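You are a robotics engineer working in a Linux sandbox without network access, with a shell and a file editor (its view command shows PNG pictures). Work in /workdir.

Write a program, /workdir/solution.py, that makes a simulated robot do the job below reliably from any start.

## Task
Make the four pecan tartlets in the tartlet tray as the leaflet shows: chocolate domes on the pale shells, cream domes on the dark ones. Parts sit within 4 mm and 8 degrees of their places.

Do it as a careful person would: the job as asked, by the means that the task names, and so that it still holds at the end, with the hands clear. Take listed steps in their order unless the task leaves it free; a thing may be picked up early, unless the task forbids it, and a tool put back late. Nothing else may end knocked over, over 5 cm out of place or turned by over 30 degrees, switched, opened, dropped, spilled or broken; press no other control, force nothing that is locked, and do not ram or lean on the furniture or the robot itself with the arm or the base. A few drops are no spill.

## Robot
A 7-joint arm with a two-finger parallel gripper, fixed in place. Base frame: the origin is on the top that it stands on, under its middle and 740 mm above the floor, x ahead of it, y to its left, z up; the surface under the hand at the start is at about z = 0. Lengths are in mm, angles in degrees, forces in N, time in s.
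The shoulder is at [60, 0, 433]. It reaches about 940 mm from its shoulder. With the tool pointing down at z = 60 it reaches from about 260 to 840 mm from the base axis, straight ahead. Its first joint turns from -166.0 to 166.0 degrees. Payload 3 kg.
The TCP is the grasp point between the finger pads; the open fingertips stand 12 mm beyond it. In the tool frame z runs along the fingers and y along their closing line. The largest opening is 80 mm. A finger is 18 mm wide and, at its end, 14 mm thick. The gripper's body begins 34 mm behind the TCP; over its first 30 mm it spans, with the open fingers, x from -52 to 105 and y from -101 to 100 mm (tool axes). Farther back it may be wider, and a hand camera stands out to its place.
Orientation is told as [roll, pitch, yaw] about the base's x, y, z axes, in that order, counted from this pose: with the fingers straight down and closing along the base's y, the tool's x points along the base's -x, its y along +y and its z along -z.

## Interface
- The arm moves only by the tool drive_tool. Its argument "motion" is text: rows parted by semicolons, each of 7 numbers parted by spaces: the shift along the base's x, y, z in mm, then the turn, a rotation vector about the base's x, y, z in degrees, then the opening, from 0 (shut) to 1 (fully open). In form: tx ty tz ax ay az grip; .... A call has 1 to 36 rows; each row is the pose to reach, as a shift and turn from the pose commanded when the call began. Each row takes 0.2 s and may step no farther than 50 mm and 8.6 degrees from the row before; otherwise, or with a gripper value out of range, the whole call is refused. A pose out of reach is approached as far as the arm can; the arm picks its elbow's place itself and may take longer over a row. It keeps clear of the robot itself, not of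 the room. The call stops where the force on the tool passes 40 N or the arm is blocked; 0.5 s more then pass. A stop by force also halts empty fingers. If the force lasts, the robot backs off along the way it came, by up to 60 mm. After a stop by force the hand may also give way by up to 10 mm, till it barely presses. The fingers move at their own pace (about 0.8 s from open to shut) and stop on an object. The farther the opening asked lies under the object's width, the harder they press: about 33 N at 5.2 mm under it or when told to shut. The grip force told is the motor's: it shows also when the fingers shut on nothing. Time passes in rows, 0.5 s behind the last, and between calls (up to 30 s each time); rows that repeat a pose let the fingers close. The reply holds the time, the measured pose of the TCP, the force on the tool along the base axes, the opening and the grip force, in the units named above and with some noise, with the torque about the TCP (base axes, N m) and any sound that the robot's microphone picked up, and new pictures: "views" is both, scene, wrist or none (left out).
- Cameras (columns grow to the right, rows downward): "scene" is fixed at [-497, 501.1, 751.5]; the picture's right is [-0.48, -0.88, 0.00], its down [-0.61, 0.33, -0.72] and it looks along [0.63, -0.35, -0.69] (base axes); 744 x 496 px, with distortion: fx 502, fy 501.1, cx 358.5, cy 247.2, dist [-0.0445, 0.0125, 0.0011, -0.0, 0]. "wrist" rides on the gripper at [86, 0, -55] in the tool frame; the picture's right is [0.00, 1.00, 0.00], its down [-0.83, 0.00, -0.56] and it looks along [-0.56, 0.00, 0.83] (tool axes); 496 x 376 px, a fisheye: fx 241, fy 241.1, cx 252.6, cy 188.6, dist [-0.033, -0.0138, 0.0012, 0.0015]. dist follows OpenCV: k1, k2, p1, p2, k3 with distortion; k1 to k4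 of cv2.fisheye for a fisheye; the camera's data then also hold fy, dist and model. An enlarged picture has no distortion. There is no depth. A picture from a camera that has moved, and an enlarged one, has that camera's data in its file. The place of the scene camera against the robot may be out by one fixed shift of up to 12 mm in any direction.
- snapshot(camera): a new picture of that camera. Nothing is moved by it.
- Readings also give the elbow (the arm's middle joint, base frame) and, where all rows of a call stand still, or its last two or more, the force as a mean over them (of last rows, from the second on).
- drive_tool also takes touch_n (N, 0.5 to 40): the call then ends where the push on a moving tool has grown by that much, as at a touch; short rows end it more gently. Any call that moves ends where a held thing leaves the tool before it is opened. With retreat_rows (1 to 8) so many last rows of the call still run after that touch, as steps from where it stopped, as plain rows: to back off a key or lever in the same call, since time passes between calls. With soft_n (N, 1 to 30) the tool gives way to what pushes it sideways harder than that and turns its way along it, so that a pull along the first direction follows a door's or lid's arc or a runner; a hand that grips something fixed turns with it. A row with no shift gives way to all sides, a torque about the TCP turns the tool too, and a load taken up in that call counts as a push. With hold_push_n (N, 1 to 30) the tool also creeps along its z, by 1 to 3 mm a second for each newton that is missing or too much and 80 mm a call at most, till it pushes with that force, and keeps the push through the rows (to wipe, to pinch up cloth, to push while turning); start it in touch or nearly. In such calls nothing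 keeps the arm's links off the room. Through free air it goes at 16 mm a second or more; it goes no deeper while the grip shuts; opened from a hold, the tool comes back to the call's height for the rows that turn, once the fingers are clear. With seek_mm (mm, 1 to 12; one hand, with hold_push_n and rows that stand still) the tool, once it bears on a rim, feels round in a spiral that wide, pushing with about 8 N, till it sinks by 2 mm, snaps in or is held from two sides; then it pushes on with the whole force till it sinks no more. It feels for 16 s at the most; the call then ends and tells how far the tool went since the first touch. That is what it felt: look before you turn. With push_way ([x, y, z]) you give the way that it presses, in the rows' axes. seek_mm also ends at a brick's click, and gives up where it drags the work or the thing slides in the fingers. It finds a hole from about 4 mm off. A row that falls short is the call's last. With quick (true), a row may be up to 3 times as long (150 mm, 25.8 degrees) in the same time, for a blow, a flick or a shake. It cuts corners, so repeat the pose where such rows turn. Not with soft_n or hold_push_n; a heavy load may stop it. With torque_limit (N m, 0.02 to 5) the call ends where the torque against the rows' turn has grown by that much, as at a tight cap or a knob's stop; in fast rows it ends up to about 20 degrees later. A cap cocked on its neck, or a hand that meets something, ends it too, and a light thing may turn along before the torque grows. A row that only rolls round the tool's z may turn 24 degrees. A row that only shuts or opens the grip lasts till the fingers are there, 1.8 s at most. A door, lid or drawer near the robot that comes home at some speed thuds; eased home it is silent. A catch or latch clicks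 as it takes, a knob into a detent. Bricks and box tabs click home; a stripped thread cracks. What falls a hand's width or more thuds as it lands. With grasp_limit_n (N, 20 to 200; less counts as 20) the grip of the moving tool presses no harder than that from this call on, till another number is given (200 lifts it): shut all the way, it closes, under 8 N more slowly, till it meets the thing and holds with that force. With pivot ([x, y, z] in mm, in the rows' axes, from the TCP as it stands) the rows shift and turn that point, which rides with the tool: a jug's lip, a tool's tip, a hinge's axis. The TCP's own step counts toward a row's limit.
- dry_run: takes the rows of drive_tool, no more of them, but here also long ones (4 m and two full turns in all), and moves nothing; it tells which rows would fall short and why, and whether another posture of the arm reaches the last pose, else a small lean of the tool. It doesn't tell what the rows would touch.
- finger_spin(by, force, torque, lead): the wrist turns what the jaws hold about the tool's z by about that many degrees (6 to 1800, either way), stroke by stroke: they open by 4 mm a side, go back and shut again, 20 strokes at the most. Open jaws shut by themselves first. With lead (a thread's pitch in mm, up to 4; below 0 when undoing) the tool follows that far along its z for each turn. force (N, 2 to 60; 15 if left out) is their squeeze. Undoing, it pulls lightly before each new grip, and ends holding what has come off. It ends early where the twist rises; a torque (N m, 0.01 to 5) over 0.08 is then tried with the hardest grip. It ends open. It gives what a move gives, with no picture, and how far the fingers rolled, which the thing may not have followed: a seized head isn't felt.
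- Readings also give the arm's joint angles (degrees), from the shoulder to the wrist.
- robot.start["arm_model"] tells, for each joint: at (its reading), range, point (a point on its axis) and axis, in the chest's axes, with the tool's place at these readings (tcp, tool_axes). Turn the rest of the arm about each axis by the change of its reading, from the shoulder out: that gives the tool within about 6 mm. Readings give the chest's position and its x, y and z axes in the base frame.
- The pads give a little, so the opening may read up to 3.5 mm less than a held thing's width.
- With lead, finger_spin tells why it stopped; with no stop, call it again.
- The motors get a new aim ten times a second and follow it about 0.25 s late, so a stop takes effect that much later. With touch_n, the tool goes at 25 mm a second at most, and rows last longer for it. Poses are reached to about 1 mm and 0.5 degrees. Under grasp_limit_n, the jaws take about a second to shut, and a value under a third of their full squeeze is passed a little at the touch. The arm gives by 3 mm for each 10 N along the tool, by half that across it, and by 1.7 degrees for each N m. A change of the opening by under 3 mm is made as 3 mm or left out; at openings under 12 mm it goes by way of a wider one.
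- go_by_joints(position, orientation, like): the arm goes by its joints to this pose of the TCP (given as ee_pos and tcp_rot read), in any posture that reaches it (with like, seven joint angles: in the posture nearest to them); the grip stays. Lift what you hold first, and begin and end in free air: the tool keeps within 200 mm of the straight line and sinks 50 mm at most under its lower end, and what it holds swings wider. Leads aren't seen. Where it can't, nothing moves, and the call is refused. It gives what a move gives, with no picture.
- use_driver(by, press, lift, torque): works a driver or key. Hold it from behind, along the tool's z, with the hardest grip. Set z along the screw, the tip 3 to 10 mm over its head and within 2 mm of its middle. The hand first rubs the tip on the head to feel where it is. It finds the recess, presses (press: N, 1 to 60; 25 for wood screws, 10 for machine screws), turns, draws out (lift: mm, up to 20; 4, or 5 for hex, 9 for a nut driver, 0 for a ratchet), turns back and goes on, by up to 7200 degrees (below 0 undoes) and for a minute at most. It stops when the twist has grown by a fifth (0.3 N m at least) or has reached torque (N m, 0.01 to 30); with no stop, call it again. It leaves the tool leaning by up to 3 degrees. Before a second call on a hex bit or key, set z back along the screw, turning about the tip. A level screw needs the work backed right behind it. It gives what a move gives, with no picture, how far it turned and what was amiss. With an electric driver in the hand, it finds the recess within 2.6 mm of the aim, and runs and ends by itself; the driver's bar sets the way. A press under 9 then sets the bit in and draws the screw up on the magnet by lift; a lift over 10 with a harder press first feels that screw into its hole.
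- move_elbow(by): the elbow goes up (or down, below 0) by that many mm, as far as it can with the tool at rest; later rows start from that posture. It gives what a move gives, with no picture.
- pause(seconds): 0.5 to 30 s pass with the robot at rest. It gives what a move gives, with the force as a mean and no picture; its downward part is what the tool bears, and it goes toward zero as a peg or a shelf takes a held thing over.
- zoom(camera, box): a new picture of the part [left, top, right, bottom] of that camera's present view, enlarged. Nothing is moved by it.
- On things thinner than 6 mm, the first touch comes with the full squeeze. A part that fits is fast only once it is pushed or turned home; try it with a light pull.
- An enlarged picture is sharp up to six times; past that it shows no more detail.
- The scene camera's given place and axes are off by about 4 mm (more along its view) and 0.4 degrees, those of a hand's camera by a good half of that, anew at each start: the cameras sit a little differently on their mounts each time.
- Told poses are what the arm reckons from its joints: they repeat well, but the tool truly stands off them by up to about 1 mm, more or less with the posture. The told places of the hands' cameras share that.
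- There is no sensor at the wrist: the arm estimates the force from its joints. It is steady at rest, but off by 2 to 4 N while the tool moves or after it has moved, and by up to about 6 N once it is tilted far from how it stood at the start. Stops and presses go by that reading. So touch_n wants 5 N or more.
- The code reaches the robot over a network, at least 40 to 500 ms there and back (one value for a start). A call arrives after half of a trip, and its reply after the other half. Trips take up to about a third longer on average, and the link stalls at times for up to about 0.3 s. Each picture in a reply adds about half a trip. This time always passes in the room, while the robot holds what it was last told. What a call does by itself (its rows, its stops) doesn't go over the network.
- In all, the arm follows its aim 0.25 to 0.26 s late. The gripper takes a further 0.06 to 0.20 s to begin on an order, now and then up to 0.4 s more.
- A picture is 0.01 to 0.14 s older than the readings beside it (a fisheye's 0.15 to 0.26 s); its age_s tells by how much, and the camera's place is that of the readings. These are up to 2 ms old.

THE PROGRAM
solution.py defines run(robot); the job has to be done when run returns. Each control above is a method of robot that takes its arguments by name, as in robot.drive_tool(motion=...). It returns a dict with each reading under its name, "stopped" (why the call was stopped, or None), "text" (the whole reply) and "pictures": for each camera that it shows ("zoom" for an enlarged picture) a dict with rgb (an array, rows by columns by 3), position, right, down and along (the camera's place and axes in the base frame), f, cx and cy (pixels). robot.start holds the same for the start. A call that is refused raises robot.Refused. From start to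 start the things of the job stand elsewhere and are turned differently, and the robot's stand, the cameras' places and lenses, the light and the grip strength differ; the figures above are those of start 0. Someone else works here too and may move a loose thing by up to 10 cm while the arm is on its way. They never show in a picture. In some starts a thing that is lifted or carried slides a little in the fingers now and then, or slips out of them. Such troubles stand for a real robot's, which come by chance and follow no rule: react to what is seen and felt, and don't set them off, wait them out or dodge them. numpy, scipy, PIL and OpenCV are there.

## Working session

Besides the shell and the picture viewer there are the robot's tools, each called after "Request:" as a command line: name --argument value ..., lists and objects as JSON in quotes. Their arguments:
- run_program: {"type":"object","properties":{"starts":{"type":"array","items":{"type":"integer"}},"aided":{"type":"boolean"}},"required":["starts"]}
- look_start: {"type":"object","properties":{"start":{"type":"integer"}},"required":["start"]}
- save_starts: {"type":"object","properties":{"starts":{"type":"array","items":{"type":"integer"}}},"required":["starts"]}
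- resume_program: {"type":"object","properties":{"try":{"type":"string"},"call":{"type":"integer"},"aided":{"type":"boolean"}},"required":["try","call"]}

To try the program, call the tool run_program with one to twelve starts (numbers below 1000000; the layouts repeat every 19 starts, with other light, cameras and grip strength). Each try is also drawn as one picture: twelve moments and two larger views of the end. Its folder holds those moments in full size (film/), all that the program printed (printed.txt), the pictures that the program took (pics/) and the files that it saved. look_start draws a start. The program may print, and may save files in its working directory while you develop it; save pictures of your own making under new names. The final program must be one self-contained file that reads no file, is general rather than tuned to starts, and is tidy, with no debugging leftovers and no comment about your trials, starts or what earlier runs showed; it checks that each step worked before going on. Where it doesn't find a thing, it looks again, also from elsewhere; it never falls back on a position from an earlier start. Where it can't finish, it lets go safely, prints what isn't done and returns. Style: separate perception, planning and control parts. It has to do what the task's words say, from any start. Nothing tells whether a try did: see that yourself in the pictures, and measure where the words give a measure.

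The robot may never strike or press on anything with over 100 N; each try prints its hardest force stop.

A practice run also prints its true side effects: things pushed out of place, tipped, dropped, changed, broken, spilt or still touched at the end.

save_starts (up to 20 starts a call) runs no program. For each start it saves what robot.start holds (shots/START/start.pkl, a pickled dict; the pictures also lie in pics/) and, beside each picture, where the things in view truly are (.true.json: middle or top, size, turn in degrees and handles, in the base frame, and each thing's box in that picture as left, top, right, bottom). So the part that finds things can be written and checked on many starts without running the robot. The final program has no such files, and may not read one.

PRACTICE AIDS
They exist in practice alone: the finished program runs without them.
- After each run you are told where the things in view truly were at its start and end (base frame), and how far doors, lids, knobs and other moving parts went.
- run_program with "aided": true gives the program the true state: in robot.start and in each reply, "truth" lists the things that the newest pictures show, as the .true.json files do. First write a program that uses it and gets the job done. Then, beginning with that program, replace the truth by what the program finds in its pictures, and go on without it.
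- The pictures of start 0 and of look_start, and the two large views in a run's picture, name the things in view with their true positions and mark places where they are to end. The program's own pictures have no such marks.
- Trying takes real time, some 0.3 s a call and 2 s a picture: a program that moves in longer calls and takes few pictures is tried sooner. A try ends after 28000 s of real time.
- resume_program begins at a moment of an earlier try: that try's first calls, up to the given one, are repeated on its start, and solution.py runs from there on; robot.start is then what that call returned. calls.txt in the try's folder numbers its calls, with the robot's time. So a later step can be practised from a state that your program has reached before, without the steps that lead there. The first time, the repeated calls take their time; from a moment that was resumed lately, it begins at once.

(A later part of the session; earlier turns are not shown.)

```bash
cd /workdir; cat dev/p0_head.py; cat dev/p1_see.py | head -420
```

```text
"""Assemble four pecan tartlets in the tartlet tray, in the order of the leaflet.

Lengths are in mm, angles in degrees and forces in N, in the robot's base frame.
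The parts of this file: models of the things, perception, planning, control, and the job.
"""
import copy
import itertools
from dataclasses import dataclass, field, replace

import cv2
import numpy as np
from scipy import ndimage
from scipy.linalg import block_diag
from scipy.optimize import least_squares
from scipy.spatial.transform import Rotation

# ----------------------------------------------------------------------------------------------
# Geometry and models of the things
# ----------------------------------------------------------------------------------------------

UP = np.array([0.0, 0.0, 1.0])
TOOL_DOWN = np.diag([-1.0, 1.0, -1.0])


def unit(vectors):
    return vectors / np.maximum(np.linalg.norm(vectors, axis=-1, keepdims=True), 1e-9)


def turn(axes, angles):
    return Rotation.from_euler(axes, angles, degrees=True).as_matrix()


def angle_between(a, b):
    return np.degrees(np.arccos(np.clip(np.sum(unit(a) * unit(b), axis=-1), -1, 1)))


def circle(count):
    angles = np.arange(count) * 2 * np.pi / count
    return np.stack([np.cos(angles), np.sin(angles), np.zeros(count)], axis=1)


class Pose:
    """A rigid placement: origin p and axes R (as columns)."""

    def __init__(self, p=(0, 0, 0), R=None):
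        self.p = np.array(p, float)
        self.R = np.eye(3) if R is None else np.array(R, float)

    def __matmul__(self, other):
        return Pose(self.apply(other.p), self.R @ other.R)

    def apply(self, points):
        return np.asarray(points, float) @ self.R.T + self.p

    def local(self, points):
        return (np.asarray(points, float) - self.p) @ self.R

    def inverse(self):
        return Pose(-self.p @ self.R, self.R.T)

    def shifted(self, shift):
        return Pose(self.p + shift, self.R)

    def nudged(self, step):
        """The pose after a shift step[:3] and a turn step[3:] about its own origin."""
        return Pose(self.p + step[:3], Rotation.from_rotvec(step[3:], degrees=True).as_matrix() @ self.R)

    def swung(self, pivot, rotation):
        """The pose after a turn, given as a rotation vector, about a point."""
        return Pose(pivot).nudged(np.r_[0, 0, 0, rotation]) @ self.shifted(-pivot)

    def step_to(self, other):
        return np.r_[other.p - self.p, Rotation.from_matrix(other.R @ self.R.T).as_rotvec(degrees=True)]

    def distance(self, other):
        return float(np.linalg.norm(other.p - self.p))

    def angle(self, other):
        return float(np.linalg.norm(self.step_to(other)[3:]))

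    @property
    def tilt(self):
        return float(angle_between(self.R[:, 2], UP))

    @property
    def yaw(self):
        return float(np.degrees(np.arctan2(self.R[1, 0], self.R[0, 0])))


def upright(p, yaw=0.0):
    return Pose(p, turn("z", yaw))


class Box:
    """A block between two corners in the frame of a pose."""

    def __init__(self, low, high, pose=None):
        low, high = np.minimum(low, high), np.maximum(low, high)
        self.pose = (pose or Pose()) @ Pose((low + high) / 2)
        self.half = (high - low) / 2

    def distance(self, points):
        beyond = np.abs(self.pose.local(points)) - self.half
        return np.linalg.norm(np.maximum(beyond, 0), axis=-1) + np.minimum(beyond.max(axis=-1), 0)

    def hides(self, eye, points):
        start = self.pose.local(eye)
        way = self.pose.local(points) - start
        way = np.where(np.abs(way) < 1e-6, 1e-6, way)
        a, b = (-self.half - start) / way, (self.half - start) / way
        enter, leave = np.minimum(a, b).max(axis=-1), np.maximum(a, b).min(axis=-1)
        return (enter < leave) & (enter < 1) & (leave > 0)


class Column:
    """An upright cylinder that stands on the table."""

    def __init__(self, centre, radius, top):
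        self.centre, self.radius, self.top = np.array(centre[:2], float), radius, top

    def distance(self, points):
        side = np.linalg.norm(points[..., :2] - self.centre, axis=-1) - self.radius
        above = points[..., 2] - self.top
        return np.hypot(np.maximum(side, 0), np.maximum(above, 0)) + np.minimum(np.maximum(side, above), 0)

    def hides(self, eye, points):
        way = points - eye
        low = np.clip((self.top - eye[2]) / np.minimum(way[..., 2], -1e-6), 0, None)
        nearest = way[..., :2] @ (self.centre - eye[:2]) / np.maximum(np.sum(way[..., :2] ** 2, axis=-1), 1e-6)
        share = np.clip(nearest, np.minimum(low, 1), 1)[..., None]
        return (low < 1) & (np.linalg.norm(eye[:2] + share * way[..., :2] - self.centre, axis=-1) < self.radius)


class Solid:
    """A convex part whose origin is the middle of its underside.

    It is given by round rings (radius, height) or by blunt ovals (half length, half width, height),
    and may bear marks on its top.
    """

    def __init__(self, rings, edge, bluntness=0.0, marks=None):
        self.marks, self.backdrops = marks, []
        self.round = len(rings[0]) == 2
        self.radius = max(ring[0] for ring in rings)
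        self.half_width = max(ring[-2] for ring in rings)
        self.height = rings[-1][-1]
        self.edge = np.array(edge, float)
        section = np.sign(circle(60)) * np.abs(circle(60)) ** (1 - bluntness)
        self.points = np.vstack([section * [ring[0], ring[-2], 0] + ring[-1] * UP for ring in rings])

    def against(self, backdrops):
        """The same solid with other edges where blocks show behind it: (block, edge), the farthest first."""
        other = copy.copy(self)
        other.backdrops = backdrops
        return other

    def edges(self, eye, points):
        """The edge to expect at points just outside the silhouette."""
        edges, behind = np.broadcast_to(self.edge, points.shape), points + 80 * unit(points - eye)
        for block, edge in self.backdrops:
            edges = np.where(block.hides(eye, behind)[..., None], edge, edges)
        return edges

    def silhouette(self, eye):
        """Points round the solid as seen from an eye in its frame, and the directions along and out at each."""
        along = unit(self.points.mean(axis=0) - eye)
        right = unit(np.cross(along, np.eye(3)[np.argmin(np.abs(along))]))
        plane = np.array([right, np.cross(along, right)])
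        rays = self.points - eye
        flat = rays @ plane.T / (rays @ along)[:, None]
        hull = cv2.convexHull(np.float32(flat * 1000), returnPoints=False)[:, 0]
        hull = np.r_[hull, hull[0]]
        length = np.r_[0, np.cumsum(np.linalg.norm(np.diff(flat[hull], axis=0), axis=1))]
        at = np.linspace(0, length[-1], 96, endpoint=False)
        points = np.stack([np.interp(at, length, column) for column in self.points[hull].T], axis=1)
        tangents = np.roll(points, -1, axis=0) - np.roll(points, 1, axis=0)
        out = unit(np.cross(tangents, points - eye))
        return points, tangents, out * np.sign(np.sum(out * (points - self.points.mean(axis=0)), axis=1))[:, None]

    def outline(self, pose, eye):
        """The silhouette and the marks that show, with the edge to expect at each point."""
        points, tangents, out = self.silhouette(pose.local(eye))
        outline = points, tangents, out, self.edges(eye, pose.apply(points + 0.5 * out))
        if self.marks and angle_between(pose.local(eye) - self.height / 2 * UP, UP) < 50:
            return [np.concatenate(pair) for pair in zip(outline, self.marks)]
        return outline


class Drawing:
    """Flat convex patches, each given by its corners and by how its colour differs from that around it."""

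    def __init__(self, patches, spacing):
        rows = []
        for corners, edge in patches:
            corners = np.array(corners, float)
            for a, b in zip(corners, np.roll(corners, -1, axis=0)):
                out = unit(np.cross(b - a, UP))
                out *= np.sign(out @ (a - corners.mean(axis=0)))
                shares = np.linspace(0, 1, int(np.linalg.norm(b - a) / spacing) + 2)[1:-1]
                rows += [(a + share * (b - a), b - a, out, edge) for share in shares]
        self.samples = [np.array(column, float) for column in zip(*rows)]

    def outline(self, pose, eye):
        return self.samples


def rectangle(left, right, near, far, z=0.0):
    return [(left, near, z), (right, near, z), (right, far, z), (left, far, z)]


# Colours are (log brightness, log red over blue, log green over magenta). An edge is told by weights
# on the colour just inside less the colour just outside.
TRAY_HALF = (90.0, 101.0)
TRAY_TOP = 15.0
TRAY_COLOUR = (-0.55, -0.5, 0.15)
WELLS = ((-45, 56), (45, 56), (-45, -34), (45, -34))
BRIDGE_WIDTH = 41.0  # as two fingers feel it that stand in neighbouring wells


class TrayShape(Drawing):
    """The tray's top: its rim, its wells and its label, which lies along the side at -y."""

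    def __init__(self):
        x, y = TRAY_HALF
        super().__init__([(rectangle(-x, x, -y, y, TRAY_TOP), (0, -1.5, 2.0)),
                          (rectangle(-80.4, 80.4, -96.5, -73.7, TRAY_TOP), (0.5, 1.0, -1.0))]
                         + [((*well, TRAY_TOP) + 27.5 * circle(26), (-1.0, 0, 0)) for well in WELLS], spacing=6)

    def outline(self, pose, eye):
        """Without the stretches of the rim where a side of the tray shows."""
        points, _, out, _ = self.samples
        on_rim = np.any(np.abs(points[:, :2]) > np.array(TRAY_HALF) - 0.1, axis=1)
        clear = ~on_rim | (np.sum(out * (pose.local(eye) - points), axis=1) < 0)
        return [column[clear] for column in self.samples]


@dataclass(frozen=True, eq=False)
class Kind:
    name: str
    shape: Solid
    colour: tuple       # against the table
    patch: float        # radius of the patch of that colour
    spread: tuple       # of the colour and of that radius, from view to view
    grips: tuple        # (turn of the closing line from the part's y, width between the pads)
    tip_height: float   # of the fingertips over the part's underside
    hold_height: float  # of the line where the pads bear
    seat: float         # height of the underside in the finished tartlet
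    tip_limit: float    # how far over the seat the fingertips have to stay


SHELL_RINGS = [(23.3, 0), (28.1, 18), (28.1, 19)]
FILLING_RINGS = [(20.3, 0), (23.8, 13.5), (22.6, 15)]
DOME_RINGS = [(20.4, 0), (21.1, 1), (21.1, 9), (20.7, 11), (20.3, 13), (19, 15), (17.6, 16.5), (13, 18)]
GLOSSY_DOME_RINGS = [(radius - 0.4, height) for radius, height in DOME_RINGS]  # its rim mirrors the backdrop
PECAN_RINGS = [(13.8, 7.7, 0), (15.7, 9.7, 2), (16.3, 10, 4.5), (14.5, 9.5, 7), (11.3, 5.3, 9), (8.8, 2.4, 10)]
PECAN_RIDGE = [np.array(column, float) for column in zip(*(
    ((x, 2.3 * side, 7.3), (1, 0, 0), (0, side, 0), (0.6, 0, 0)) for x in range(-11, 12, 2) for side in (-1, 1)))]

SHELL = dict(grips=((0, 57),), tip_height=10.5, hold_height=18, seat=7.5, tip_limit=9)
DOME = dict(grips=((0, 42),), tip_height=3.5, hold_height=8, seat=26, tip_limit=2)
PALE_SHELL = Kind("pale shell", Solid(SHELL_RINGS, (0, 1.0, 0)),
                  (-0.39, 0.76, 0.10), 29.5, (0.28, 0.13, 0.025, 2.0), **SHELL)
DARK_SHELL = Kind("dark shell", Solid(SHELL_RINGS, (-0.4, 1.0, -1.5)),
                  (-1.22, 0.43, -0.09), 28.0, (0.25, 0.11, 0.025, 2.0), **SHELL)
FILLING = Kind("filling disc", Solid(FILLING_RINGS, (0, 1.0, 0)),
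               (-0.48, 0.92, 0.06), 24.5, (0.25, 0.19, 0.04, 2.0),
               grips=((0, 47.3),), tip_height=10, hold_height=14, seat=11.5, tip_limit=16)
CREAM_DOME = Kind("cream dome", Solid(DOME_RINGS, (0.3, 3.0, 3.0)),
                  (0.17, 0.20, 0.04), 19.6, (0.2, 0.055, 0.02, 2.2), **DOME)
CHOCOLATE_DOME = Kind("chocolate dome", Solid(GLOSSY_DOME_RINGS, (-0.8, 0, -2.0)),
                      (-1.0, 0.15, -0.08), 17.0, (0.22, 0.07, 0.02, 3.2), **DOME)
PECAN = Kind("pecan half", Solid(PECAN_RINGS, (-0.3, 1.0, -1.5), 0.25, PECAN_RIDGE),
             (-1.0, 0.65, -0.13), 11.0, (0.25, 0.13, 0.028, 2.0),
             grips=((0, 20.4), (90, 32.8)), tip_height=0.8, hold_height=4, seat=44, tip_limit=0.8)
KINDS = (PALE_SHELL, DARK_SHELL, FILLING, CREAM_DOME, CHOCOLATE_DOME, PECAN)

# The leaflet's tartlets, from the bottom up, by their wells in the tray's frame; pecans lie along its x.
DARK_TARTLET = (DARK_SHELL, FILLING, CREAM_DOME, PECAN)
PALE_TARTLET = (PALE_SHELL, FILLING, CHOCOLATE_DOME, PECAN)
LAYERS = len(DARK_TARTLET)
RECIPE = dict(zip(WELLS, (DARK_TARTLET, PALE_TARTLET, PALE_TARTLET, DARK_TARTLET)))

TRAY = TrayShape()
BOARD_TOP = 6.0
RAIL_TOP = 14.0
RAIL_LENGTH = 300.0  # it bears the pecans, evenly spaced

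# The leaflet's frame lies on its sheet, in the middle of the lower edge, with y up the sheet.
LEAFLET_SLOPE = 60.0
LEAFLET_PANELS = (rectangle(80, 172, 16, 124),
                  [(-93, 42, 0), (7, 24, 0), (46, 108, 0), (-53, 125, 0)],
                  [(-194, 180, 0), (-125, 166, 0), (-103, 226, 0), (-171, 234, 0)])
LEAFLET = Drawing([(panel, (-0.3, -1.0, 1.0)) for panel in LEAFLET_PANELS], spacing=8)

# The robot's own stand: plate, pedestal, first link and post.
ARM_AXIS = np.array([60.0, 0.0, 0.0])
STAND = (Box((-200, -131, 70), (147.5, 216, 100)), Column((0, 0), 105, 70),
         Column(ARM_AXIS, 64, 480), Column((-160, 172), 32, 1500))
SELF_GUARD = Column(ARM_AXIS, 91, 200)  # where the robot will not take its hand


@dataclass(eq=False)
class Part:
    kind: Kind
    pose: Pose
    doubtful: bool = False
    face_down: bool = False
    setbacks: list = field(default_factory=list)  # the tool's poses where a step with this part failed

    @property
    def middle(self):
        return self.pose.apply(self.kind.shape.height / 2 * UP)

    @property
    def overturned(self):
        return self.face_down or self.pose.tilt > 60

    def rolled(self, angle):
        """The part's pose after a turn about its length."""
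        return self.pose.swung(self.middle, angle * self.pose.R[:, 0])

    def column(self, wider=0.0, lower=0.0):
        top = self.pose.apply(self.kind.shape.points)[:, 2].max()
        return Column(self.middle, self.kind.shape.radius + wider, top - lower)


def leaflet_blocks(pose):
    foot = upright(pose.p, pose.yaw)
    return [Box((-214, -2, -8), (214, 310, 4), pose), Box((-160, 70, 0), (160, 195, 110), foot)]


def azimuth(point):
    return np.degrees(np.arctan2(point[..., 1] - ARM_AXIS[1], point[..., 0] - ARM_AXIS[0]))


def reach(point):
    return np.linalg.norm((point - ARM_AXIS)[..., :2], axis=-1)


def around_arm(radius, angle, z):
    return ARM_AXIS + turn("z", angle) @ [radius, 0, z]


# ----------------------------------------------------------------------------------------------
# Perception
# ----------------------------------------------------------------------------------------------

def hand_blocks(tool, opening):
    """What the hand hides from its own camera."""
    blocks = [Box((-40, -110, -100), (27, 110, -30), tool)]
    for side in (-1, 1):
        inner = side * (opening / 2 - 1.5)
< truncated lines 353-463 >
...t = 0.0   # the same for the last view that shows any of it
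    share: float = 0.0    # share of the outline that the best view shows

    @property
    def merit(self):
        return self.support * min(self.share + 0.3, 1)


def fit_pose(views, shape, guess, leeway, axes=np.eye(3), spans=(6, 6, 4, 4, 2.5, 2.5, 1.5, 1.5, 1.5)):
    """Fit a shape's outline to the views. Leeway tells how far it may be from the guess (shift and turn, in some axes).

    Each view may show the thing slightly askew (a shift) and bloomed (all edges too far out).
    """
    pose, flaws = guess, np.zeros((len(views), 4))
    slack = np.ravel([view.camera.distance(guess) * np.array([view.play] * 3 + [0.0015]) for view in views])
    firmness = block_diag(axes.T, axes.T, np.eye(len(slack))) / np.r_[leeway, slack][:, None]
    for span in spans:
        edges = {i: Edges(view, shape, pose.shifted(flaws[i, :3]), span) for i, view in enumerate(views)}
        edges = {i: found for i, found in edges.items() if found.count > 5}
        if not edges:
            return Fit(guess)
        for _ in range(2):
            rows, wanted = [firmness], [-firmness @ np.r_[guess.step_to(pose), flaws.ravel()]]
            for i, found in edges.items():
                offsets, slopes = found.equations(pose.shifted(flaws[i, :3]), flaws[i, 3], span)
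                rows.append(np.hstack([slopes[:, :6], np.kron(np.eye(len(views))[i], slopes[:, [0, 1, 2, 6]])]))
                wanted.append(-offsets)
            step = np.linalg.lstsq(np.vstack(rows), np.concatenate(wanted), rcond=None)[0]
            pose, flaws = pose.nudged(step[:6]), flaws + step[6:].reshape(-1, 4)
    agreeing = [found.agreeing(pose.shifted(flaws[i, :3]), flaws[i, 3]) for i, found in edges.items()]
    return Fit(pose, np.concatenate(agreeing).mean(), agreeing[-1].mean(), max(found.share for found in edges.values()))


ON_TABLE = np.array([30, 30, 0.05, 0.02, 0.02, 20])


def sweep(view, shape, guess, span):
    """The level shifts and turns of a shape at which its outline meets the most edges, each at another place."""
    ticks = np.arange(-span, span + 1, 2.0)
    shifts = np.stack(np.meshgrid(ticks, ticks, [0]), axis=-1).reshape(-1, 1, 3)
    found = []
    for yaw in (0,) if shape.round else range(0, 180, 15):
        pose = Pose(guess.p, turn("z", yaw) @ guess.R)
        points, _, out = shape.silhouette(pose.local(view.camera.p))
        inner, outer = (pose.apply(points + side * out) + shifts for side in (-2, 2))
        steps = view.sample(view.project(inner)) - view.sample(view.project(outer))
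        scores = np.clip(np.sum(steps * shape.edges(view.camera.p, outer), axis=-1), 0, 0.25).mean(axis=1)
        found += [(scores[index], pose.shifted(shifts[index, 0])) for index in np.argsort(-scores)[:12]]
    poses = []
    for _, pose in sorted(found, key=lambda entry: -entry[0]):
        if all(pose.distance(other) > 5 or pose.angle(other) > 20 for other in poses):
            poses.append(pose)
    return poses[:3]


def fit_part(views, shape, guess, shift, tilt):
    """Fit a part that should lie within about that shift and tilt of the guess, but may have moved or tipped more."""
    leeway = np.array([shift, shift, shift, tilt, tilt, 0.01 if shape.round else 15])
    best = fit_pose(views, shape, guess, leeway)
    if best.merit < 0.8:
        steps = [np.zeros(6), np.r_[-6 * UP, 0, 0, 0]] + [np.r_[0, 0, 0, way] for way in 18 * circle(4)]
        swept = sweep(views[-1], shape, guess, 10 + 2 * shift)
        starts = [start.nudged(step) for start in (guess, swept[0]) for step in steps] + swept[1:]
        other = max((fit_pose(views, shape, start, leeway) for start in starts[1:]), key=lambda fit: fit.merit)
        if other.merit > best.merit + 0.1:
            return other
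    return best


def fit_load(view, shape, guess, tool):
    """Fit a part between the pads, which let it slide and turn only a little."""
    middle = Pose(guess.apply(shape.height / 2 * UP), tool.R)

    def attempt(move):
        fit = fit_pose([view], shape, middle @ move @ middle.inverse() @ guess, np.array([1.5, 0.5, 1.5, 3, 4, 3]), tool.R)
        return fit if fit.pose.distance(guess) < 9 and fit.pose.angle(guess) < 22 else Fit(guess)

    held = attempt(Pose())
    if held.support > 0.9:
        return held
    moves = [Pose((x, 0, z)) for x, z in ((-4, 0), (4, 0), (0, 4), (-4, 4), (4, 4))]
    moves += [Pose().nudged(np.r_[0, 0, 0, way @ tool.R]) for way in 16 * circle(8)]
    other = max(map(attempt, moves), key=lambda fit: fit.support)
    return other if other.support > max(held.support + 0.15, 0.7) else held


def markings(view, shape, pose):
    """The fine light and shade within a part's outline, at fixed points of the part."""
    middle = shape.height / 2 * UP
    points = pose.apply(middle + np.linspace(0.15, 0.75, 7)[:, None, None] * (shape.points - middle))
    scale = view.focal[0] / view.camera.distance(pose)
    fine, broad = (cv2.GaussianBlur(view.colours[..., 0], (0, 0), blur * scale) for blur in (0.4, 1.2))
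    return cv2.remap(fine - broad, np.float32(view.project(points)), None, cv2.INTER_LINEAR).ravel()


def shows_smooth_side(views, pose):
    """Whether a pecan shows its smooth side instead of its grooves; None if no view is from over it."""
    grid = pose.apply(np.stack(np.meshgrid(np.arange(-9, 10), np.arange(-6, 6.1, 0.5), [8.0]), axis=-1)[:, :, 0])
    reliefs = [np.abs(np.diff(view.sample(view.project(grid))[..., 0].mean(axis=1))).sum() for view in views
               if angle_between(view.camera.p - pose.p, pose.R[:, 2]) < 45 and view.sees(grid).all()]
    return max(reliefs) < 0.55 if reliefs else None


def fit_pecan(views, shape, part, shift, tilt):
    """Fit a pecan that may lie on any of its long sides, and tell whether it is face down."""
    fit = fit_part(views, shape, part.rolled(180 * part.face_down), shift, tilt)
    if fit.merit < 0.7 or part.pose.tilt > 60:
        level = Part(PECAN, upright(part.middle - shape.height / 2 * UP, part.pose.yaw))
        others = [fit_part(views, shape, level.rolled(angle), shift, tilt) for angle in (0, 90, 180, 270)]
        fit = max([fit] + [other for other in others if other.merit > 0.8], key=lambda candidate: (
            candidate.merit + 0.05 * (candidate is fit) - abs((candidate.pose.tilt + 45) % 90 - 45) / 150))
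    face_down = fit.pose.tilt > 120
    fit.pose = Part(PECAN, fit.pose).rolled(180 * face_down)
    smooth = shows_smooth_side(views, fit.pose) if fit.latest > 0.5 else None
    return fit, face_down if smooth is None else smooth


def shape_against(kind, backdrops):
    """A kind's shape with the edges that it has before blocks of some colours, which it shades."""
    return kind.shape.against([(block, unit((np.subtract(kind.colour, colour) + [0.5, 0, 0]) * [0.5, 1, 2]))
                               for block, colour in backdrops])


def find_mount(views, tray):
    """The camera's true place against its told one: that for which the views agree on one level tray.

    None if they do not agree.
    """
    corners = rectangle(-TRAY_HALF[0], TRAY_HALF[0], -TRAY_HALF[1], TRAY_HALF[1], TRAY_TOP)
    fits = [fit_pose([view], TRAY, tray, np.array([8, 8, 8, 1, 1, 2]), spans=(9, 6, 4, 3, 2, 1.5)) for view in views]
    sightings = [(view.told, view.camera.local(fit.pose.apply(corners))) for view, fit in zip(views, fits)
                 if fit.support > 0.75 and fit.share > 0.5]
    if len(sightings) < 3:
        return None

    def misfits(guess):
        mount, places = Pose().nudged(guess[:6]), upright([*guess[6:8], 0], guess[8]).apply(corners)
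        errors = [(told @ mount).apply(points) - places for told, points in sightings]
        return np.r_[guess[:3] / 8, guess[3:6] / 0.6, np.ravel(errors)]

    best = least_squares(misfits, np.r_[np.zeros(6), tray.p[:2], tray.yaw])
    return Pose().nudged(best.x[:6]) if np.abs(best.fun[6:]).max() < 3 else None


def table_colour(views):
    """The colour of the table and the boards, which fill the brighter half of the views."""
    colours = np.concatenate([view.colours[20:240:4, 60:-60:4].reshape(-1, 3) for view in views])
    return np.median(colours[colours[:, 0] > np.percentile(colours[:, 0], 60)], axis=0)


def is_teal(colours, table):
    return (colours[..., 1] < table[1] - 0.17) & (colours[..., 2] > table[2] + 0.05)


class Plan:
    """A view redrawn as seen from straight above, for things at one level."""

    def __init__(self, view, z, centre, half, cell):
        ticks = np.arange(-half, half, cell)
        self.points = np.stack(np.meshgrid(centre[0] + ticks, centre[1] + ticks, [z]), axis=-1)[:, :, 0]
        self.colours = view.sample(view.project(self.points))
        coarse = np.uint8(view.sees(self.points[2::4, 2::4]))
        self.seen = cv2.resize(coarse, self.points.shape[:2], interpolation=cv2.INTER_NEAREST) > 0


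def find_leaflet(views, table):
    """The leaflet's pose, from its teal pictures; None if it is not in the views."""
    points, _, out, _ = LEAFLET.samples
    probes = np.concatenate([points[::2] - 7 * out[::2], points[::2] + 7 * out[::2]])
    signs = np.repeat([1.0, -1.0], len(probes) // 2)
    middles = [np.mean(panel, axis=0) for panel in LEAFLET_PANELS[:2]]
    slopes = [turn("xz", [LEAFLET_SLOPE, yaw]) for yaw in range(0, 360, 4)]
    guesses = []
    for view in views:
        mask = cv2.morphologyEx(np.uint8(is_teal(view.colours, table)), cv2.MORPH_CLOSE, np.ones((3, 3)))
        _, _, stats, centres = cv2.connectedComponentsWithStats(mask)
        for index in np.argsort(-stats[1:, cv2.CC_STAT_AREA])[:4] + 1:
            for middle in middles:
                spot = view.on_plane(centres[index], (slopes[0] @ middle)[2])
                guesses += [Pose(spot - R @ middle, R) for R in slopes]
    if not guesses:
        return None
    places = np.array([guess.apply(probes) for guess in guesses])
    scores = sum((is_teal(view.sample(view.project(places)), table) & view.sees(places)) @ signs for view in views)
    fits = [fit_pose(views, LEAFLET, guesses[index], ON_TABLE, spans=(14, 10, 7, 5, 4))
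            for index in np.argsort(-scores)[:3]]
    best = max(fits, key=lambda fit: fit.support)
    return best.pose if best.support > 0.35 else None


def find_tray(views, table):
    """The tray's pose, with the label telling which way round it lies; None if it is not in the views."""
    cell = 4
    plans = [Plan(view, TRAY_TOP, ARM_AXIS, 880, cell) for view in views]
    teal = sum(plan.seen & is_teal(plan.colours, table) for plan in plans)
    mask = np.uint8(teal > 0.5 * sum(plan.seen for plan in plans))
    contours, _ = cv2.findContours(cv2.morphologyEx(mask, cv2.MORPH_OPEN, np.ones((2, 2))),
                                   cv2.RETR_EXTERNAL, cv2.CHAIN_APPROX_SIMPLE)
    if not contours:
        return None
    centre, _, yaw = cv2.minAreaRect(max(contours, key=lambda contour: cv2.contourArea(cv2.convexHull(contour))))
    middle = np.r_[plans[0].points[0, 0, :2] + np.array(centre) * cell, 0]
    fits = [fit_pose(views, TRAY, upright(middle, yaw + quarter), ON_TABLE, spans=(16, 12, 8, 6, 4, 3))
            for quarter in (0, 90, 180, 270)]
    best = max(fits, key=lambda fit: fit.support)
    return upright([*best.pose.p[:2], 0], best.pose.yaw) if best.support > 0.6 and best.share > 0.6 else None


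@dataclass
class Spot:
    """A patch in one view that may be a part."""
    place: np.ndarray
    yaw: float
    misfits: np.ndarray  # for each kind
    weight: float


def find_spots(view, table, centre, half, known=()):
    """Patches of a part's size that are warmer or darker than what they lie on, apart from some known blocks."""
    cell = 2
    plan = Plan(view, 15.0, centre, half, cell)
    teal = is_teal(plan.colours, table)
    plain = np.where((plan.seen & ~teal)[..., None], plan.colours - table, 0)
    levels = np.array([60, 200, 200])
    ground = cv2.medianBlur(np.uint8(np.clip(plain[1::3, 1::3] * levels + 128, 0, 255)), 27)
    ground = (cv2.resize(np.float32(ground), plain.shape[:2]) - 128) / levels
    contrast = plain - ground
    darkness = np.maximum(-contrast[..., 0], 0)
    mask = (contrast[..., 1] > 0.12 + 0.25 * darkness) | (darkness - 6 * contrast[..., 2] > 0.75)
    mask = ndimage.binary_fill_holes(cv2.morphologyEx(np.uint8(mask), cv2.MORPH_CLOSE, np.ones((3, 3))))
    for block in known:
        mask[mask] = ~block.hides(view.camera.p, plan.points[mask])
    depth = cv2.distanceTransform(np.uint8(mask), cv2.DIST_L2, cv2.DIST_MASK_PRECISE) * cell
    smooth = cv2.GaussianBlur(depth, (0, 0), 2)
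    peaks = (smooth == ndimage.maximum_filter(smooth, 21)) & (depth > 6) & (depth < 36) & (ground[..., 0] > -0.45)
    spots, span = [], 28
    for row, column in np.argwhere(peaks[span:-span, span:-span]) + span:
        window = np.s_[row - span:row + span + 1, column - span:column + span + 1]
        offsets = (plan.points[window] - plan.points[row, column])[..., :2]
        away = np.linalg.norm(offsets, axis=-1)
        radius = depth[window][away < 5].max()
        ring = (away > radius + 12) & (away < radius + 19)
        if not plan.seen[window][away < radius + 4].all() or mask[window][ring].mean() > 0.45:
            continue
        colour = np.median(contrast[window][away < 0.75 * radius], axis=0)
        body = offsets[mask[window] & (away < max(radius + 3, 21))]
        long_way = np.linalg.eigh(np.cov(body.T))[1][:, 1]
        misfits = [np.sum((np.r_[colour - kind.colour, radius - kind.patch] / kind.spread) ** 2) for kind in KINDS]
        place = plan.points[row, column] + np.r_[body.mean(axis=0), 0]
        sight = view.camera.p - place
        if min(misfits) < 18:
            spots.append(Spot(place, np.degrees(np.arctan2(long_way[1], long_way[0])), np.array(misfits),
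                              (sight[2] / (sight @ sight)) ** 3))
    return spots


def find_parts(views, table, centre, half, known=()):
    """The parts in a square of the table on which the views agree."""
    groups = []
    spots = [spot for view in views for spot in find_spots(view, table, centre, half, known)]
    for spot in sorted(spots, key=lambda spot: -spot.weight):
        group = next((g for g in groups if np.linalg.norm(g[0].place - spot.place) < 22), None)
        if group is None:
            groups.append([spot])
        else:
            group.append(spot)
    parts = []
    for group in groups:
        weights = [spot.weight for spot in group]
        place = np.average([spot.place for spot in group], axis=0, weights=weights)
        misfits = np.average([spot.misfits for spot in group], axis=0, weights=weights)
        kind = KINDS[np.argmin(misfits)]
        witnesses = sum(view.sees(place + 40 * circle(8)).all() for view in views)
        if 2 * len(group) >= witnesses:
            foot = RAIL_TOP if kind is PECAN else BOARD_TOP / 2
            parts.append(Part(kind, upright([*place[:2], foot], group[0].yaw), doubtful=misfits.min() > 9))
    return parts
```

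```bash
cd /workdir; sed -n 1,125p dev/p1_see.py
```

```text
# ----------------------------------------------------------------------------------------------
# Perception
# ----------------------------------------------------------------------------------------------

def hand_blocks(tool, opening):
    """What the hand hides from its own camera."""
    blocks = [Box((-40, -110, -100), (27, 110, -30), tool)]
    for side in (-1, 1):
        inner = side * (opening / 2 - 1.5)
        blocks.append(Box((-11, inner, -8), (11, inner + side * 19, 13.5), tool))
        blocks.append(Box((-13, inner + side * 3, -40), (13, inner + side * 31, -5), tool))
    return blocks


class View:
    """A picture with its camera. The camera's frame has x to the right, y down and z along the view."""

    def __init__(self, picture, mount, blocks):
        self.told = Pose(picture["position"], np.transpose([picture[key] for key in ("right", "down", "along")]))
        self.camera = self.told @ mount
        self.blocks = list(blocks)
        self.play = 0.004  # how far the view may be off, as a share of the distance
        self.focal = np.array([picture["f"], picture.get("fy", picture["f"])], float)
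        self.centre = np.array([picture["cx"], picture["cy"]], float)
        self.fisheye = picture["dist"] if picture.get("model") == "fisheye" else None
        self.size = np.array(picture["rgb"].shape[1::-1])
        red, green, blue = cv2.split(np.log(cv2.GaussianBlur(np.float32(picture["rgb"]), (0, 0), 0.7) + 8))
        self.colours = cv2.merge([(red + green + blue) / 3, red - blue, green - (red + blue) / 2])

    def _bent(self, angle):
        return 1 + sum(k * angle ** (2 * n + 2) for n, k in enumerate(self.fisheye))

    def project(self, points, camera=None):
        local = (camera or self.camera).local(points)
        if self.fisheye is None:
            scale = 1 / np.maximum(local[..., 2], 1.0)
        else:
            off_axis = np.maximum(np.hypot(local[..., 0], local[..., 1]), 1e-6)
            angle = np.minimum(np.arctan2(off_axis, local[..., 2]), 1.5)
            scale = angle * self._bent(angle) / off_axis
        return local[..., :2] * scale[..., None] * self.focal + self.centre

    def on_plane(self, pixel, z):
        """Where the ray through a pixel meets the level z."""
        flat = (np.asarray(pixel, float) - self.centre) / self.focal
        if self.fisheye is not None:
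            angle = bent = np.linalg.norm(flat)
            for _ in range(10):
                angle = bent / self._bent(angle)
            flat = unit(flat) * np.tan(min(angle, 1.5))
        ray = self.camera.R @ np.r_[flat, 1]
        return self.camera.p + ray * (z - self.camera.p[2]) / min(ray[2], -1e-3)

    def sees(self, points):
        pixels = self.project(points)
        seen = np.all((pixels > 3) & (pixels < self.size - 4), axis=-1)
        seen &= angle_between(points - self.camera.p, self.camera.R[:, 2]) < 56
        for block in self.blocks:
            seen &= ~block.hides(self.camera.p, points)
        return seen

    def sample(self, pixels):
        """Colours at a two-dimensional array of pixel places."""
        return cv2.remap(self.colours, np.float32(pixels), None, cv2.INTER_LINEAR, borderMode=cv2.BORDER_REPLICATE)


class Edges:
    """The picture's edges that lie nearest to the outline of a shape at a pose."""

    STEPS = 24

    def __init__(self, view, shape, pose, span):
        points, tangents, out, weights = shape.outline(pose, view.camera.p)
        seen = view.sees(pose.apply(points))
        self.view, self.points, self.share = view, points[seen], seen.mean()
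        self.count = int(seen.sum())
        if not self.count:
            return
        pixels = view.project(pose.apply(self.points))
        along = unit(view.project(pose.apply(self.points + 0.1 * unit(tangents[seen]))) - pixels)
        self.normals = along[:, ::-1] * [1, -1]
        outward = view.project(pose.apply(self.points + 0.1 * out[seen])) - pixels
        self.normals *= np.sign(np.sum(self.normals * outward, axis=1))[:, None]
        self.pixels_per_mm = view.focal[0] / np.linalg.norm(pose.apply(self.points) - view.camera.p, axis=1)
        step = np.maximum(1.4 * span * self.pixels_per_mm / self.STEPS, 0.35)
        ticks = np.arange(-self.STEPS, self.STEPS + 1)
        lines = pixels[:, None] + (ticks * step[:, None])[..., None] * self.normals[:, None]
        profile = np.mean([view.sample(lines + side * (along * step[:, None])[:, None]) for side in (-3, 0, 3)], axis=0)
        fall = -ndimage.gaussian_filter1d(profile, 2.0, axis=1, order=1, mode="nearest") * 5.0
        score = np.einsum("ntc,nc->nt", fall, weights[seen])
        score = np.maximum(score, 0) + 0.25 * np.abs(fall[..., 0])
        best = np.clip(np.argmax(score * np.exp(-0.5 * (ticks / (0.7 * self.STEPS)) ** 2), axis=1), 1, 2 * self.STEPS - 1)
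        before, peak, after = (score[np.arange(self.count), best + k] for k in (-1, 0, 1))
        fine = np.clip(0.5 * (before - after) / np.minimum(before - 2 * peak + after, -1e-6), -1, 1)
        self.found = pixels + ((ticks[best] + fine) * step)[:, None] * self.normals
        self.strength = np.clip((peak - 0.03) / 0.12, 0, 1)
        self.blur = np.maximum(0.25, 0.5 / self.pixels_per_mm)

    def offsets(self, pose):
        """How far, in mm, the found edges lie outside the outline at this pose."""
        pixels = self.view.project(pose.apply(self.points))
        return np.sum((self.found - pixels) * self.normals, axis=1) / self.pixels_per_mm

    def equations(self, pose, bloom, span):
        """The offsets and how they change with the pose and the bloom, weighted so that stray edges count little."""
        offsets = self.offsets(pose)
        slopes = [(self.offsets(pose.nudged(step)) - offsets) / 0.01 for step in 0.01 * np.eye(6)]
        width = np.maximum(0.25 * span, 1.5 * self.blur)
        trust = np.sqrt(self.strength) / (1 + ((offsets - bloom) / width) ** 2) / np.hypot(self.blur, 0.1 * span) / 3
        return (offsets - bloom) * trust, np.stack([*slopes, -np.ones(self.count)], axis=1) * trust[:, None]

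    def agreeing(self, pose, bloom):
        return (np.abs(self.offsets(pose) - bloom) < 0.3 + 2 * self.blur) & (self.strength > 0.2)


@dataclass
class Fit:
    pose: Pose
    support: float = 0.0  # share of the visible outline that was found in the pictures
    latest: float = 0.0   # the same for the last view that shows any of it
    share: float = 0.0    # share of the outline that the best view shows

    @property
    def merit(self):
        return self.support * min(self.share + 0.3, 1)
```

```bash
cd /workdir; sed -n 1,330p dev/p2_plan.py
```

```text
# ----------------------------------------------------------------------------------------------
# Planning
# ----------------------------------------------------------------------------------------------

FULLY_OPEN = 80.0
FINGER_PLAY = 14.0    # how much wider than a part the fingers stand while they go round it
CARRY_LEVEL = 36.0    # just over the loose parts
EMPTY_LEVEL = 42.0
HIGH_LEVEL = 120.0    # over the robot's plate
SURVEY_HEIGHT = 400.0
SURVEY_ANGLES = (-100, -58, -16, 26, 68, 110)
SURVEY_TOURS = ((380, 0), (330, 21), (420, -21))  # radius, and shift of the angles
ROLL_LEAN = -50       # of the hand as it takes a pecan to roll it
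ROLL_ANGLE = 78       # as far as the hand can then swing over the table
ROLL_OVER_END = ((-16, 15.0), (-7, 14.3), (1, 10.8))  # the way of its middle from there: onward, and over the table
TRAY_SLIDE = 42.0     # as far as the tray may be moved
CAMERA = Pose((86, 0, -55), turn("xz", [-34, 90]))


def tool_axes(yaw, lean):
    """The tool pointing down, with its wrist leaning towards the camera's side."""
    return turn("yz", [-lean, yaw]) @ TOOL_DOWN


class Kinematics:
    """The arm's joints, for many postures at once."""

    def __init__(self, start):
        model = start["arm_model"]
        chest = Pose(start["chest position"], np.transpose(start["chest axes"]))
        self.rest = np.array(model["at"], float)
        self.low, self.high = np.transpose(model["range"])
        self.points = chest.apply(model["point"])
        self.axes = unit(np.array(model["axis"]) @ chest.R.T)
        self.tool = chest @ Pose(model["tcp"], np.transpose(model["tool_axes"]))
        self.crosses = [np.cross(np.eye(3), axis) for axis in self.axes]

    def forward(self, joints):
        """The tool's place and axes, and each joint's point and axis."""
        angles = np.radians(joints - self.rest)[..., None, None]
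        R, shift, points, axes = np.tile(np.eye(3), (len(joints), 1, 1)), 0, [], []
        for index, cross in enumerate(self.crosses):
            points.append(R @ self.points[index] + shift)
            axes.append(R @ self.axes[index])
            angle = angles[:, index]
            R = R @ (np.eye(3) + np.sin(angle) * cross + (1 - np.cos(angle)) * (cross @ cross))
            shift = points[-1] - R @ self.points[index]
        return R @ self.tool.p + shift, R @ self.tool.R, np.stack(points, axis=1), np.stack(axes, axis=1)

    def pose(self, joints):
        place, R, _, _ = self.forward(joints[None])
        return Pose(place[0], R[0])

    def room(self, joints):
        """How far each joint is from its ends."""
        return np.minimum(joints - self.low, self.high - joints)

    def solve(self, places, rotations, joints, free=np.ones(7), rounds=14):
        """The postures nearest to the given ones that reach these poses, and whether they do."""
        for _ in range(rounds):
            place, R, points, axes = self.forward(joints)
            error = np.hstack([(places - place) / 300, np.cross(R, rotations, axis=1).sum(axis=2) / 2])
            slopes = np.concatenate([np.cross(axes, place[:, None] - points) / 300, axes], axis=2) * free[:, None]
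            gram = slopes.transpose(0, 2, 1) @ slopes + 1e-3 * np.eye(6)
            step = np.degrees(slopes @ np.linalg.solve(gram, error[..., None]))[..., 0]
            joints = joints + step * 25 / np.maximum(np.abs(step).max(axis=1, keepdims=True), 25)
        middle = (self.low + self.high) / 2
        joints = middle + (joints - middle + 180) % 360 - 180
        return joints, (np.linalg.norm(error, axis=1) < 0.003) & (self.room(joints).min(axis=1) > 2.5)

    def postures(self, poses):
        """Postures for these tool poses, one for each roll of the forearm, and the index of each one's pose."""
        places, rotations = np.array([pose.p for pose in poses]), np.array([pose.R for pose in poses])
        rolls = [0, 20, 45] + ([75, 105, 130, 150] if reach(places).min() < 330 else [])
        rolls = np.unique(np.outer(rolls, [-1, 1]))
        index, roll = np.repeat(np.arange(len(poses)), len(rolls)), np.tile(rolls, len(poses))
        swing = azimuth(places - 200 * rotations[:, :, 2])[index]
        yaw = np.degrees(np.arctan2(-rotations[:, 1, 0], -rotations[:, 0, 0]))[index]
        seeds = np.stack(np.broadcast_arrays(swing, 25, 0, 135, roll, 20, swing - yaw - roll), axis=1)
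        joints, found = self.solve(places[index], rotations[index], seeds, free=np.arange(7) != 4, rounds=20)
        return joints[found], index[found]


def hand_spheres():
    """The hand and its camera as spheres (x, y, z, radius) in the tool's frame."""
    return np.array([(x, y, -46, 12) for x in (-8, 8) for y in np.linspace(-89, 89, 9)]
                    + [(0, y, -78, 30 - abs(y) / 13) for y in np.linspace(-78, 78, 5)]
                    + [(-41, y, z, 11) for y in (-10, 10) for z in (-61, -81)]
                    + [(x, y, z, 0) for x, z in ((96, -48), (110, -69)) for y in (-21, 0, 21)]
                    + [(93, -8, -66, 15), (93, 8, -66, 15), (55, 0, -88, 14)]
                    + [(0, 0, z, 47) for z in (-145, -190, -240)], float)


class Body:
    """The arm, the hand and what it holds, as spheres. The fingers open from a width by some play."""

    def __init__(self, kinematics, width, play=0.0, load=None, kind=None):
        self.kinematics, self.load = kinematics, load
        inner = (width + play) / 2
        tips = [(x, side * y, 12, 0) for side in (-1, 1) for x in (-9, 9) for y in (width / 2, inner + 14)]
        tips += [(0, side * (inner + 10), -4, 11) for side in (-1, 1)]
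        if load is not None:
            rings = kind.shape.points.reshape(-1, 60, 3)[[0, 1], ::5].reshape(-1, 3)
            tips += [(*point, 0) for point in load.apply(rings)]
        hand = np.vstack([hand_spheres(), [(0, side * (inner + 19), -24, 14) for side in (-1, 1)]])
        self.in_tool = np.vstack([tips, hand])[:, :3]
        self.radii = np.r_[np.array(tips)[:, 3], hand[:, 3] + 2, 80, 60, 50, 32, 32, 56, 50]
        self.floors = np.where(np.arange(len(self.radii)) < len(tips), 0.5, BOARD_TOP + 3)

    def centres(self, joints):
        place, R, points, axes = self.kinematics.forward(joints)
        wrist, along, aside = points[:, 4], axes[:, 4], axes[:, 5]
        arm = [points[:, 3]] + [wrist - back * along + out * aside
                                for back, out in ((220, 0), (180, 45), (120, 80), (70, 88), (0, 68), (0, 0))]
        return np.concatenate([place[:, None] + self.in_tool @ R.transpose(0, 2, 1), np.stack(arm, axis=1)], axis=1)


class Obstacles:
    """What the arm has to keep clear of: tall blocks, low things on the table, and the table."""

    def __init__(self, blocks, things, level=0.0):
        self.blocks, self.things, self.level = blocks, things, level

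    def intrusion(self, body, joints, extra=0.0):
        """How deep each posture reaches into the margins round the obstacles; extra widens them."""
        centres = body.centres(joints)
        bottoms = centres[..., 2] - body.radii
        depth = np.maximum(np.maximum(body.floors, self.level) + min(extra, 3) - bottoms, 0) ** 2
        for block in self.blocks:
            depth += np.maximum(9 + extra + body.radii - block.distance(centres), 0) ** 2
        low = bottoms < 65 + extra
        spots, radii = centres[low], np.broadcast_to(body.radii, low.shape)[low]
        depth[low] += sum(np.maximum(2 + extra + radii - thing.distance(spots), 0) ** 2 for thing in self.things)
        return np.sqrt(depth.sum(axis=1))


def hold_pose(kind, grip_turn, lean):
    """The tool's pose in a part's frame: tips as low as they may be, pads bearing well inside their edges."""
    sin, cos = np.sin(np.radians(abs(lean))), np.cos(np.radians(lean))
    inset = (kind.hold_height - kind.tip_height) / (sin + cos)
    x = min(abs(lean) / 20, 1) * (9 - inset)
    z = 12 - (kind.hold_height - kind.tip_height - (9 - x) * sin) / cos
    R = tool_axes(grip_turn, lean)
    return Pose(kind.hold_height * UP - R @ [np.sign(lean) * x, 0, z], R)


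def release_height(kind, hold):
    """How far over its seat a part in this hold is let go, so that the fingertips touch nothing."""
    corners = hold.apply([(x, y, 12) for x in (-9, 9) for y in (-kind.shape.radius, kind.shape.radius)])
    return max(0.5, kind.tip_limit - corners[:, 2].min())


@dataclass
class Stance:
    """A way to come at a part or a seat from above."""
    hold: Pose          # of the tool, in the frame of the part or the seat
    way: np.ndarray     # from there towards the hover, for each millimetre of height
    joints: np.ndarray  # at the hover
    cost: float
    width: float = 0.0


class World:
    """What is known to lie where, and what that leaves to do."""

    def __init__(self):
        self.leaflet, self.tray, self.loose = None, None, []
        self.layers = dict.fromkeys(WELLS, 0)
        self.offsets = {}      # by well and layer: how far a part was seen to sit off its seat
        self.trims = {}        # by well and layer: what to allow for after a part came to sit amiss
        self.sightings = []    # everywhere that a part has been seen
        self.vacated = []      # flat places from which one was taken
        self.duds = []         # what was taken for a part, but was not there on a closer look
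        self.rail = []
        self.tray_home = None  # where the tray stood before anyone pushed it

    def move_tray(self, pose):
        """Take over a new place of the tray, with all that lies on it."""
        for part in self.loose:
            if self.on_tray(part.middle):
                part.pose = pose @ self.tray.inverse() @ part.pose
        self.tray = pose

    def note_rail(self):
        """The pecans lie in a row on a rail. Where some are missing, it may go on at either end."""
        places = np.array([part.pose.p for part in self.loose if part.kind is PECAN])
        lines = [upright((a + b) / 2, np.degrees(np.arctan2(*(b - a)[1::-1]))) for a, b in itertools.combinations(places, 2)]
        rows = [(line, line.local(places)[np.abs(line.local(places)[:, 1]) < 6, 0]) for line in lines]
        rows = [(line, along) for line, along in rows if np.ptp(along) < RAIL_LENGTH - 50]
        if rows:
            line, along = max(rows, key=lambda row: (len(row[1]), np.ptp(row[1])))
            end = RAIL_LENGTH * 7 / 8
            self.rail = [Box((along.max() - end, -7, -RAIL_TOP), (along.min() + end, 7, -2), line)]

    def seat(self, well, layer):
        return self.tray @ Pose((*well, RECIPE[well][layer].seat))

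    def stack(self, well):
        return [Part(RECIPE[well][layer], self.seat(well, layer)) for layer in range(self.layers[well])]

    def stacked(self):
        return [part for well in WELLS for part in self.stack(well)]

    def foreseen(self, count, shift):
        """The world as it will be with that many layers in each well, and the tray shifted."""
        later = copy.copy(self)
        later.layers, later.loose, later.tray = dict.fromkeys(WELLS, count), [], self.tray.shifted(shift)
        return later

    def tray_shifts(self):
        """Short slides of the tray that push nothing else: back to where it stood, then away from the robot."""
        back, rim = self.tray_home - self.tray.p, self.tray.apply(TRAY.samples[0] - 8 * UP)
        things = [part.column() for part in self.loose if not self.on_tray(part.middle)] + self.rail + self.blocks()
        shifts = [TRAY_SLIDE * turn("z", azimuth(self.tray.p) + aside)[:, 0] for aside in (0, -30, 30, -60, 60)]
        return [unit(back) * min(np.linalg.norm(back), TRAY_SLIDE)] + [
            shift for shift in shifts if all(thing.distance(rim + shift).min() > 3 for thing in things)]

    def bridges(self):
        """The stretches of the tray's top between two empty wells, each with its y from the one to the other."""
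        empty = [np.array(well) for well in WELLS if not self.layers[well]]
        return [self.tray @ upright([*(a + b) / 2, TRAY_TOP], 90 * (a[1] == b[1]))
                for a, b in itertools.combinations(empty, 2) if any(a == b)]

    def well_at(self, point):
        return next((well for well in WELLS if np.linalg.norm(self.tray.local(point)[:2] - well) < 34), None)

    def stack_at(self, point):
        well = self.well_at(point)
        return self.stack(well) if well else []

    def on_tray(self, point):
        return np.all(np.abs(self.tray.local(point)[:2]) < TRAY_HALF)

    def on_rail(self, point):
        return point[2] > RAIL_TOP + 3 and any(piece.distance(point * [1, 1, 0] + 5 * UP) < 0 for piece in self.rail)

    def fallen(self, pose):
        """Where a part would come to rest under a pose."""
        well, z = self.well_at(pose.p), TRAY_TOP if self.on_tray(pose.p) else BOARD_TOP / 2
        if well:
            z = RECIPE[well][min(self.layers[well], LAYERS - 1)].seat
        return upright([*pose.p[:2], z], pose.yaw)

    def settled(self, part):
        """The pose of a part, set square on what is under it if it seems level or is centred on a tartlet's flat top."""
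        level, well = upright(part.middle - part.kind.shape.height / 2 * UP, part.pose.yaw), self.well_at(part.middle)
        if well and 1 < self.layers[well] < LAYERS and part.pose.tilt < 20 and level.distance(self.aim(well)) < 6:
            return self.fallen(level)
        z = level.p[2]
        if self.on_tray(level.p):
            z = max(z, self.fallen(level).p[2])
        else:
            z = next((top for top in (0, BOARD_TOP, RAIL_TOP) if abs(top - z) < 3), z)
        return upright([*level.p[:2], z], level.yaw) if part.pose.tilt < 4 else part.pose

    def next_kind(self, well):
        return RECIPE[well][self.layers[well]]

    def open_wells(self):
        """The unfinished wells in working order, layer by layer.

        First come those whose part has got into them or onto the tray, then those next to the robot's plate.
        """
        def rank(well):
            places = [part.middle for part in self.loose if part.kind is self.next_kind(well)]
            return (self.layers[well], well not in map(self.well_at, places), not any(map(self.on_tray, places)),
                    STAND[0].distance(self.seat(well, 0).p))

        return sorted((well for well, count in self.layers.items() if count < LAYERS), key=rank)

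    def lacks(self, kind):
        """Whether fewer loose parts of a kind are known than the tartlets still need."""
        needed = sum(RECIPE[well][count:].count(kind) for well, count in self.layers.items())
        return sum(part.kind is kind and not part.doubtful for part in self.loose) < needed

    def offset_under(self, well):
        return self.offsets.get((well, self.layers[well] - 1), np.zeros(3))

    def aim(self, well):
        """Where to set the next layer of a well: midway between its seat and the middle of the layer under it."""
        layer = self.layers[well]
        return self.seat(well, layer) @ Pose(self.offset_under(well) / 2 + self.trims.get((well, layer), 0))

    def trim(self, well, part):
        """Aim a little against the way in which a part has missed its place."""
        miss = self.offset(well, part) - self.offset_under(well) / 2
        self.trims[well, self.layers[well]] = -miss / 2 if np.linalg.norm(miss) < 4.5 else 0

    def offset(self, well, part):
        return self.seat(well, self.layers[well]).local(part.middle) * [1, 1, 0]

    def fault(self, well, part):
        """In what a part differs from the next layer of a well; None if it sits there.

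        The margin to what the task allows shrinks for a part that is hard to put right.
        """
        off, offset = self.seat(well, self.layers[well]).inverse() @ part.pose, self.offset(well, part)
        shift = max(np.linalg.norm(offset), np.linalg.norm(offset - self.offset_under(well)))
        askew = 0 if part.kind.shape.round else abs((off.yaw + 90) % 180 - 90)
        if part.overturned:
            return "lies overturned"
        limit = 3.8 if part.kind is FILLING else np.clip(2.6 + 0.3 * len(part.setbacks), 2.9, 3.8)
        if shift > limit or abs(off.p[2]) > 5 or off.tilt > 7 or askew > 5:
            return f"sits {max(shift, abs(off.p[2])):.1f} mm and {max(off.tilt, askew):.0f} degrees off its place"
        return None

    def count_in(self, well, part):
        self.loose.remove(part)
        self.offsets[well, self.layers[well]] = self.offset(well, part)
        self.layers[well] += 1

    def choose(self, well):
        """The loose part to put in this well next, if one is known."""
        def rank(part):
            return (self.well_at(part.middle) != well, 2 * part.doubtful - 3 * self.on_tray(part.middle) + len(part.setbacks),
                    part.pose.distance(self.tray))

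        return min((part for part in self.loose if part.kind is self.next_kind(well)), key=rank, default=None)

    def disbelieve(self, part):
        self.loose = [other for other in self.loose if other is not part]
        self.duds.append(copy.copy(part))

    def spare_places(self, kind):
        """Free, flat places where a part can be set down, those in easy reach first."""
        taken = np.array([part.middle for part in self.loose] + [self.tray.apply((*well, 0)) for well in WELLS])
        places = [place for place in self.vacated if np.linalg.norm(taken - place.p, axis=1).min() > 85]
        return [upright(place.p, azimuth(place.p) + yaw) for place in sorted(places, key=lambda p: abs(reach(p.p) - 480))[:3]
                for yaw in ((0,) if kind.shape.round else (0, 90))]
```

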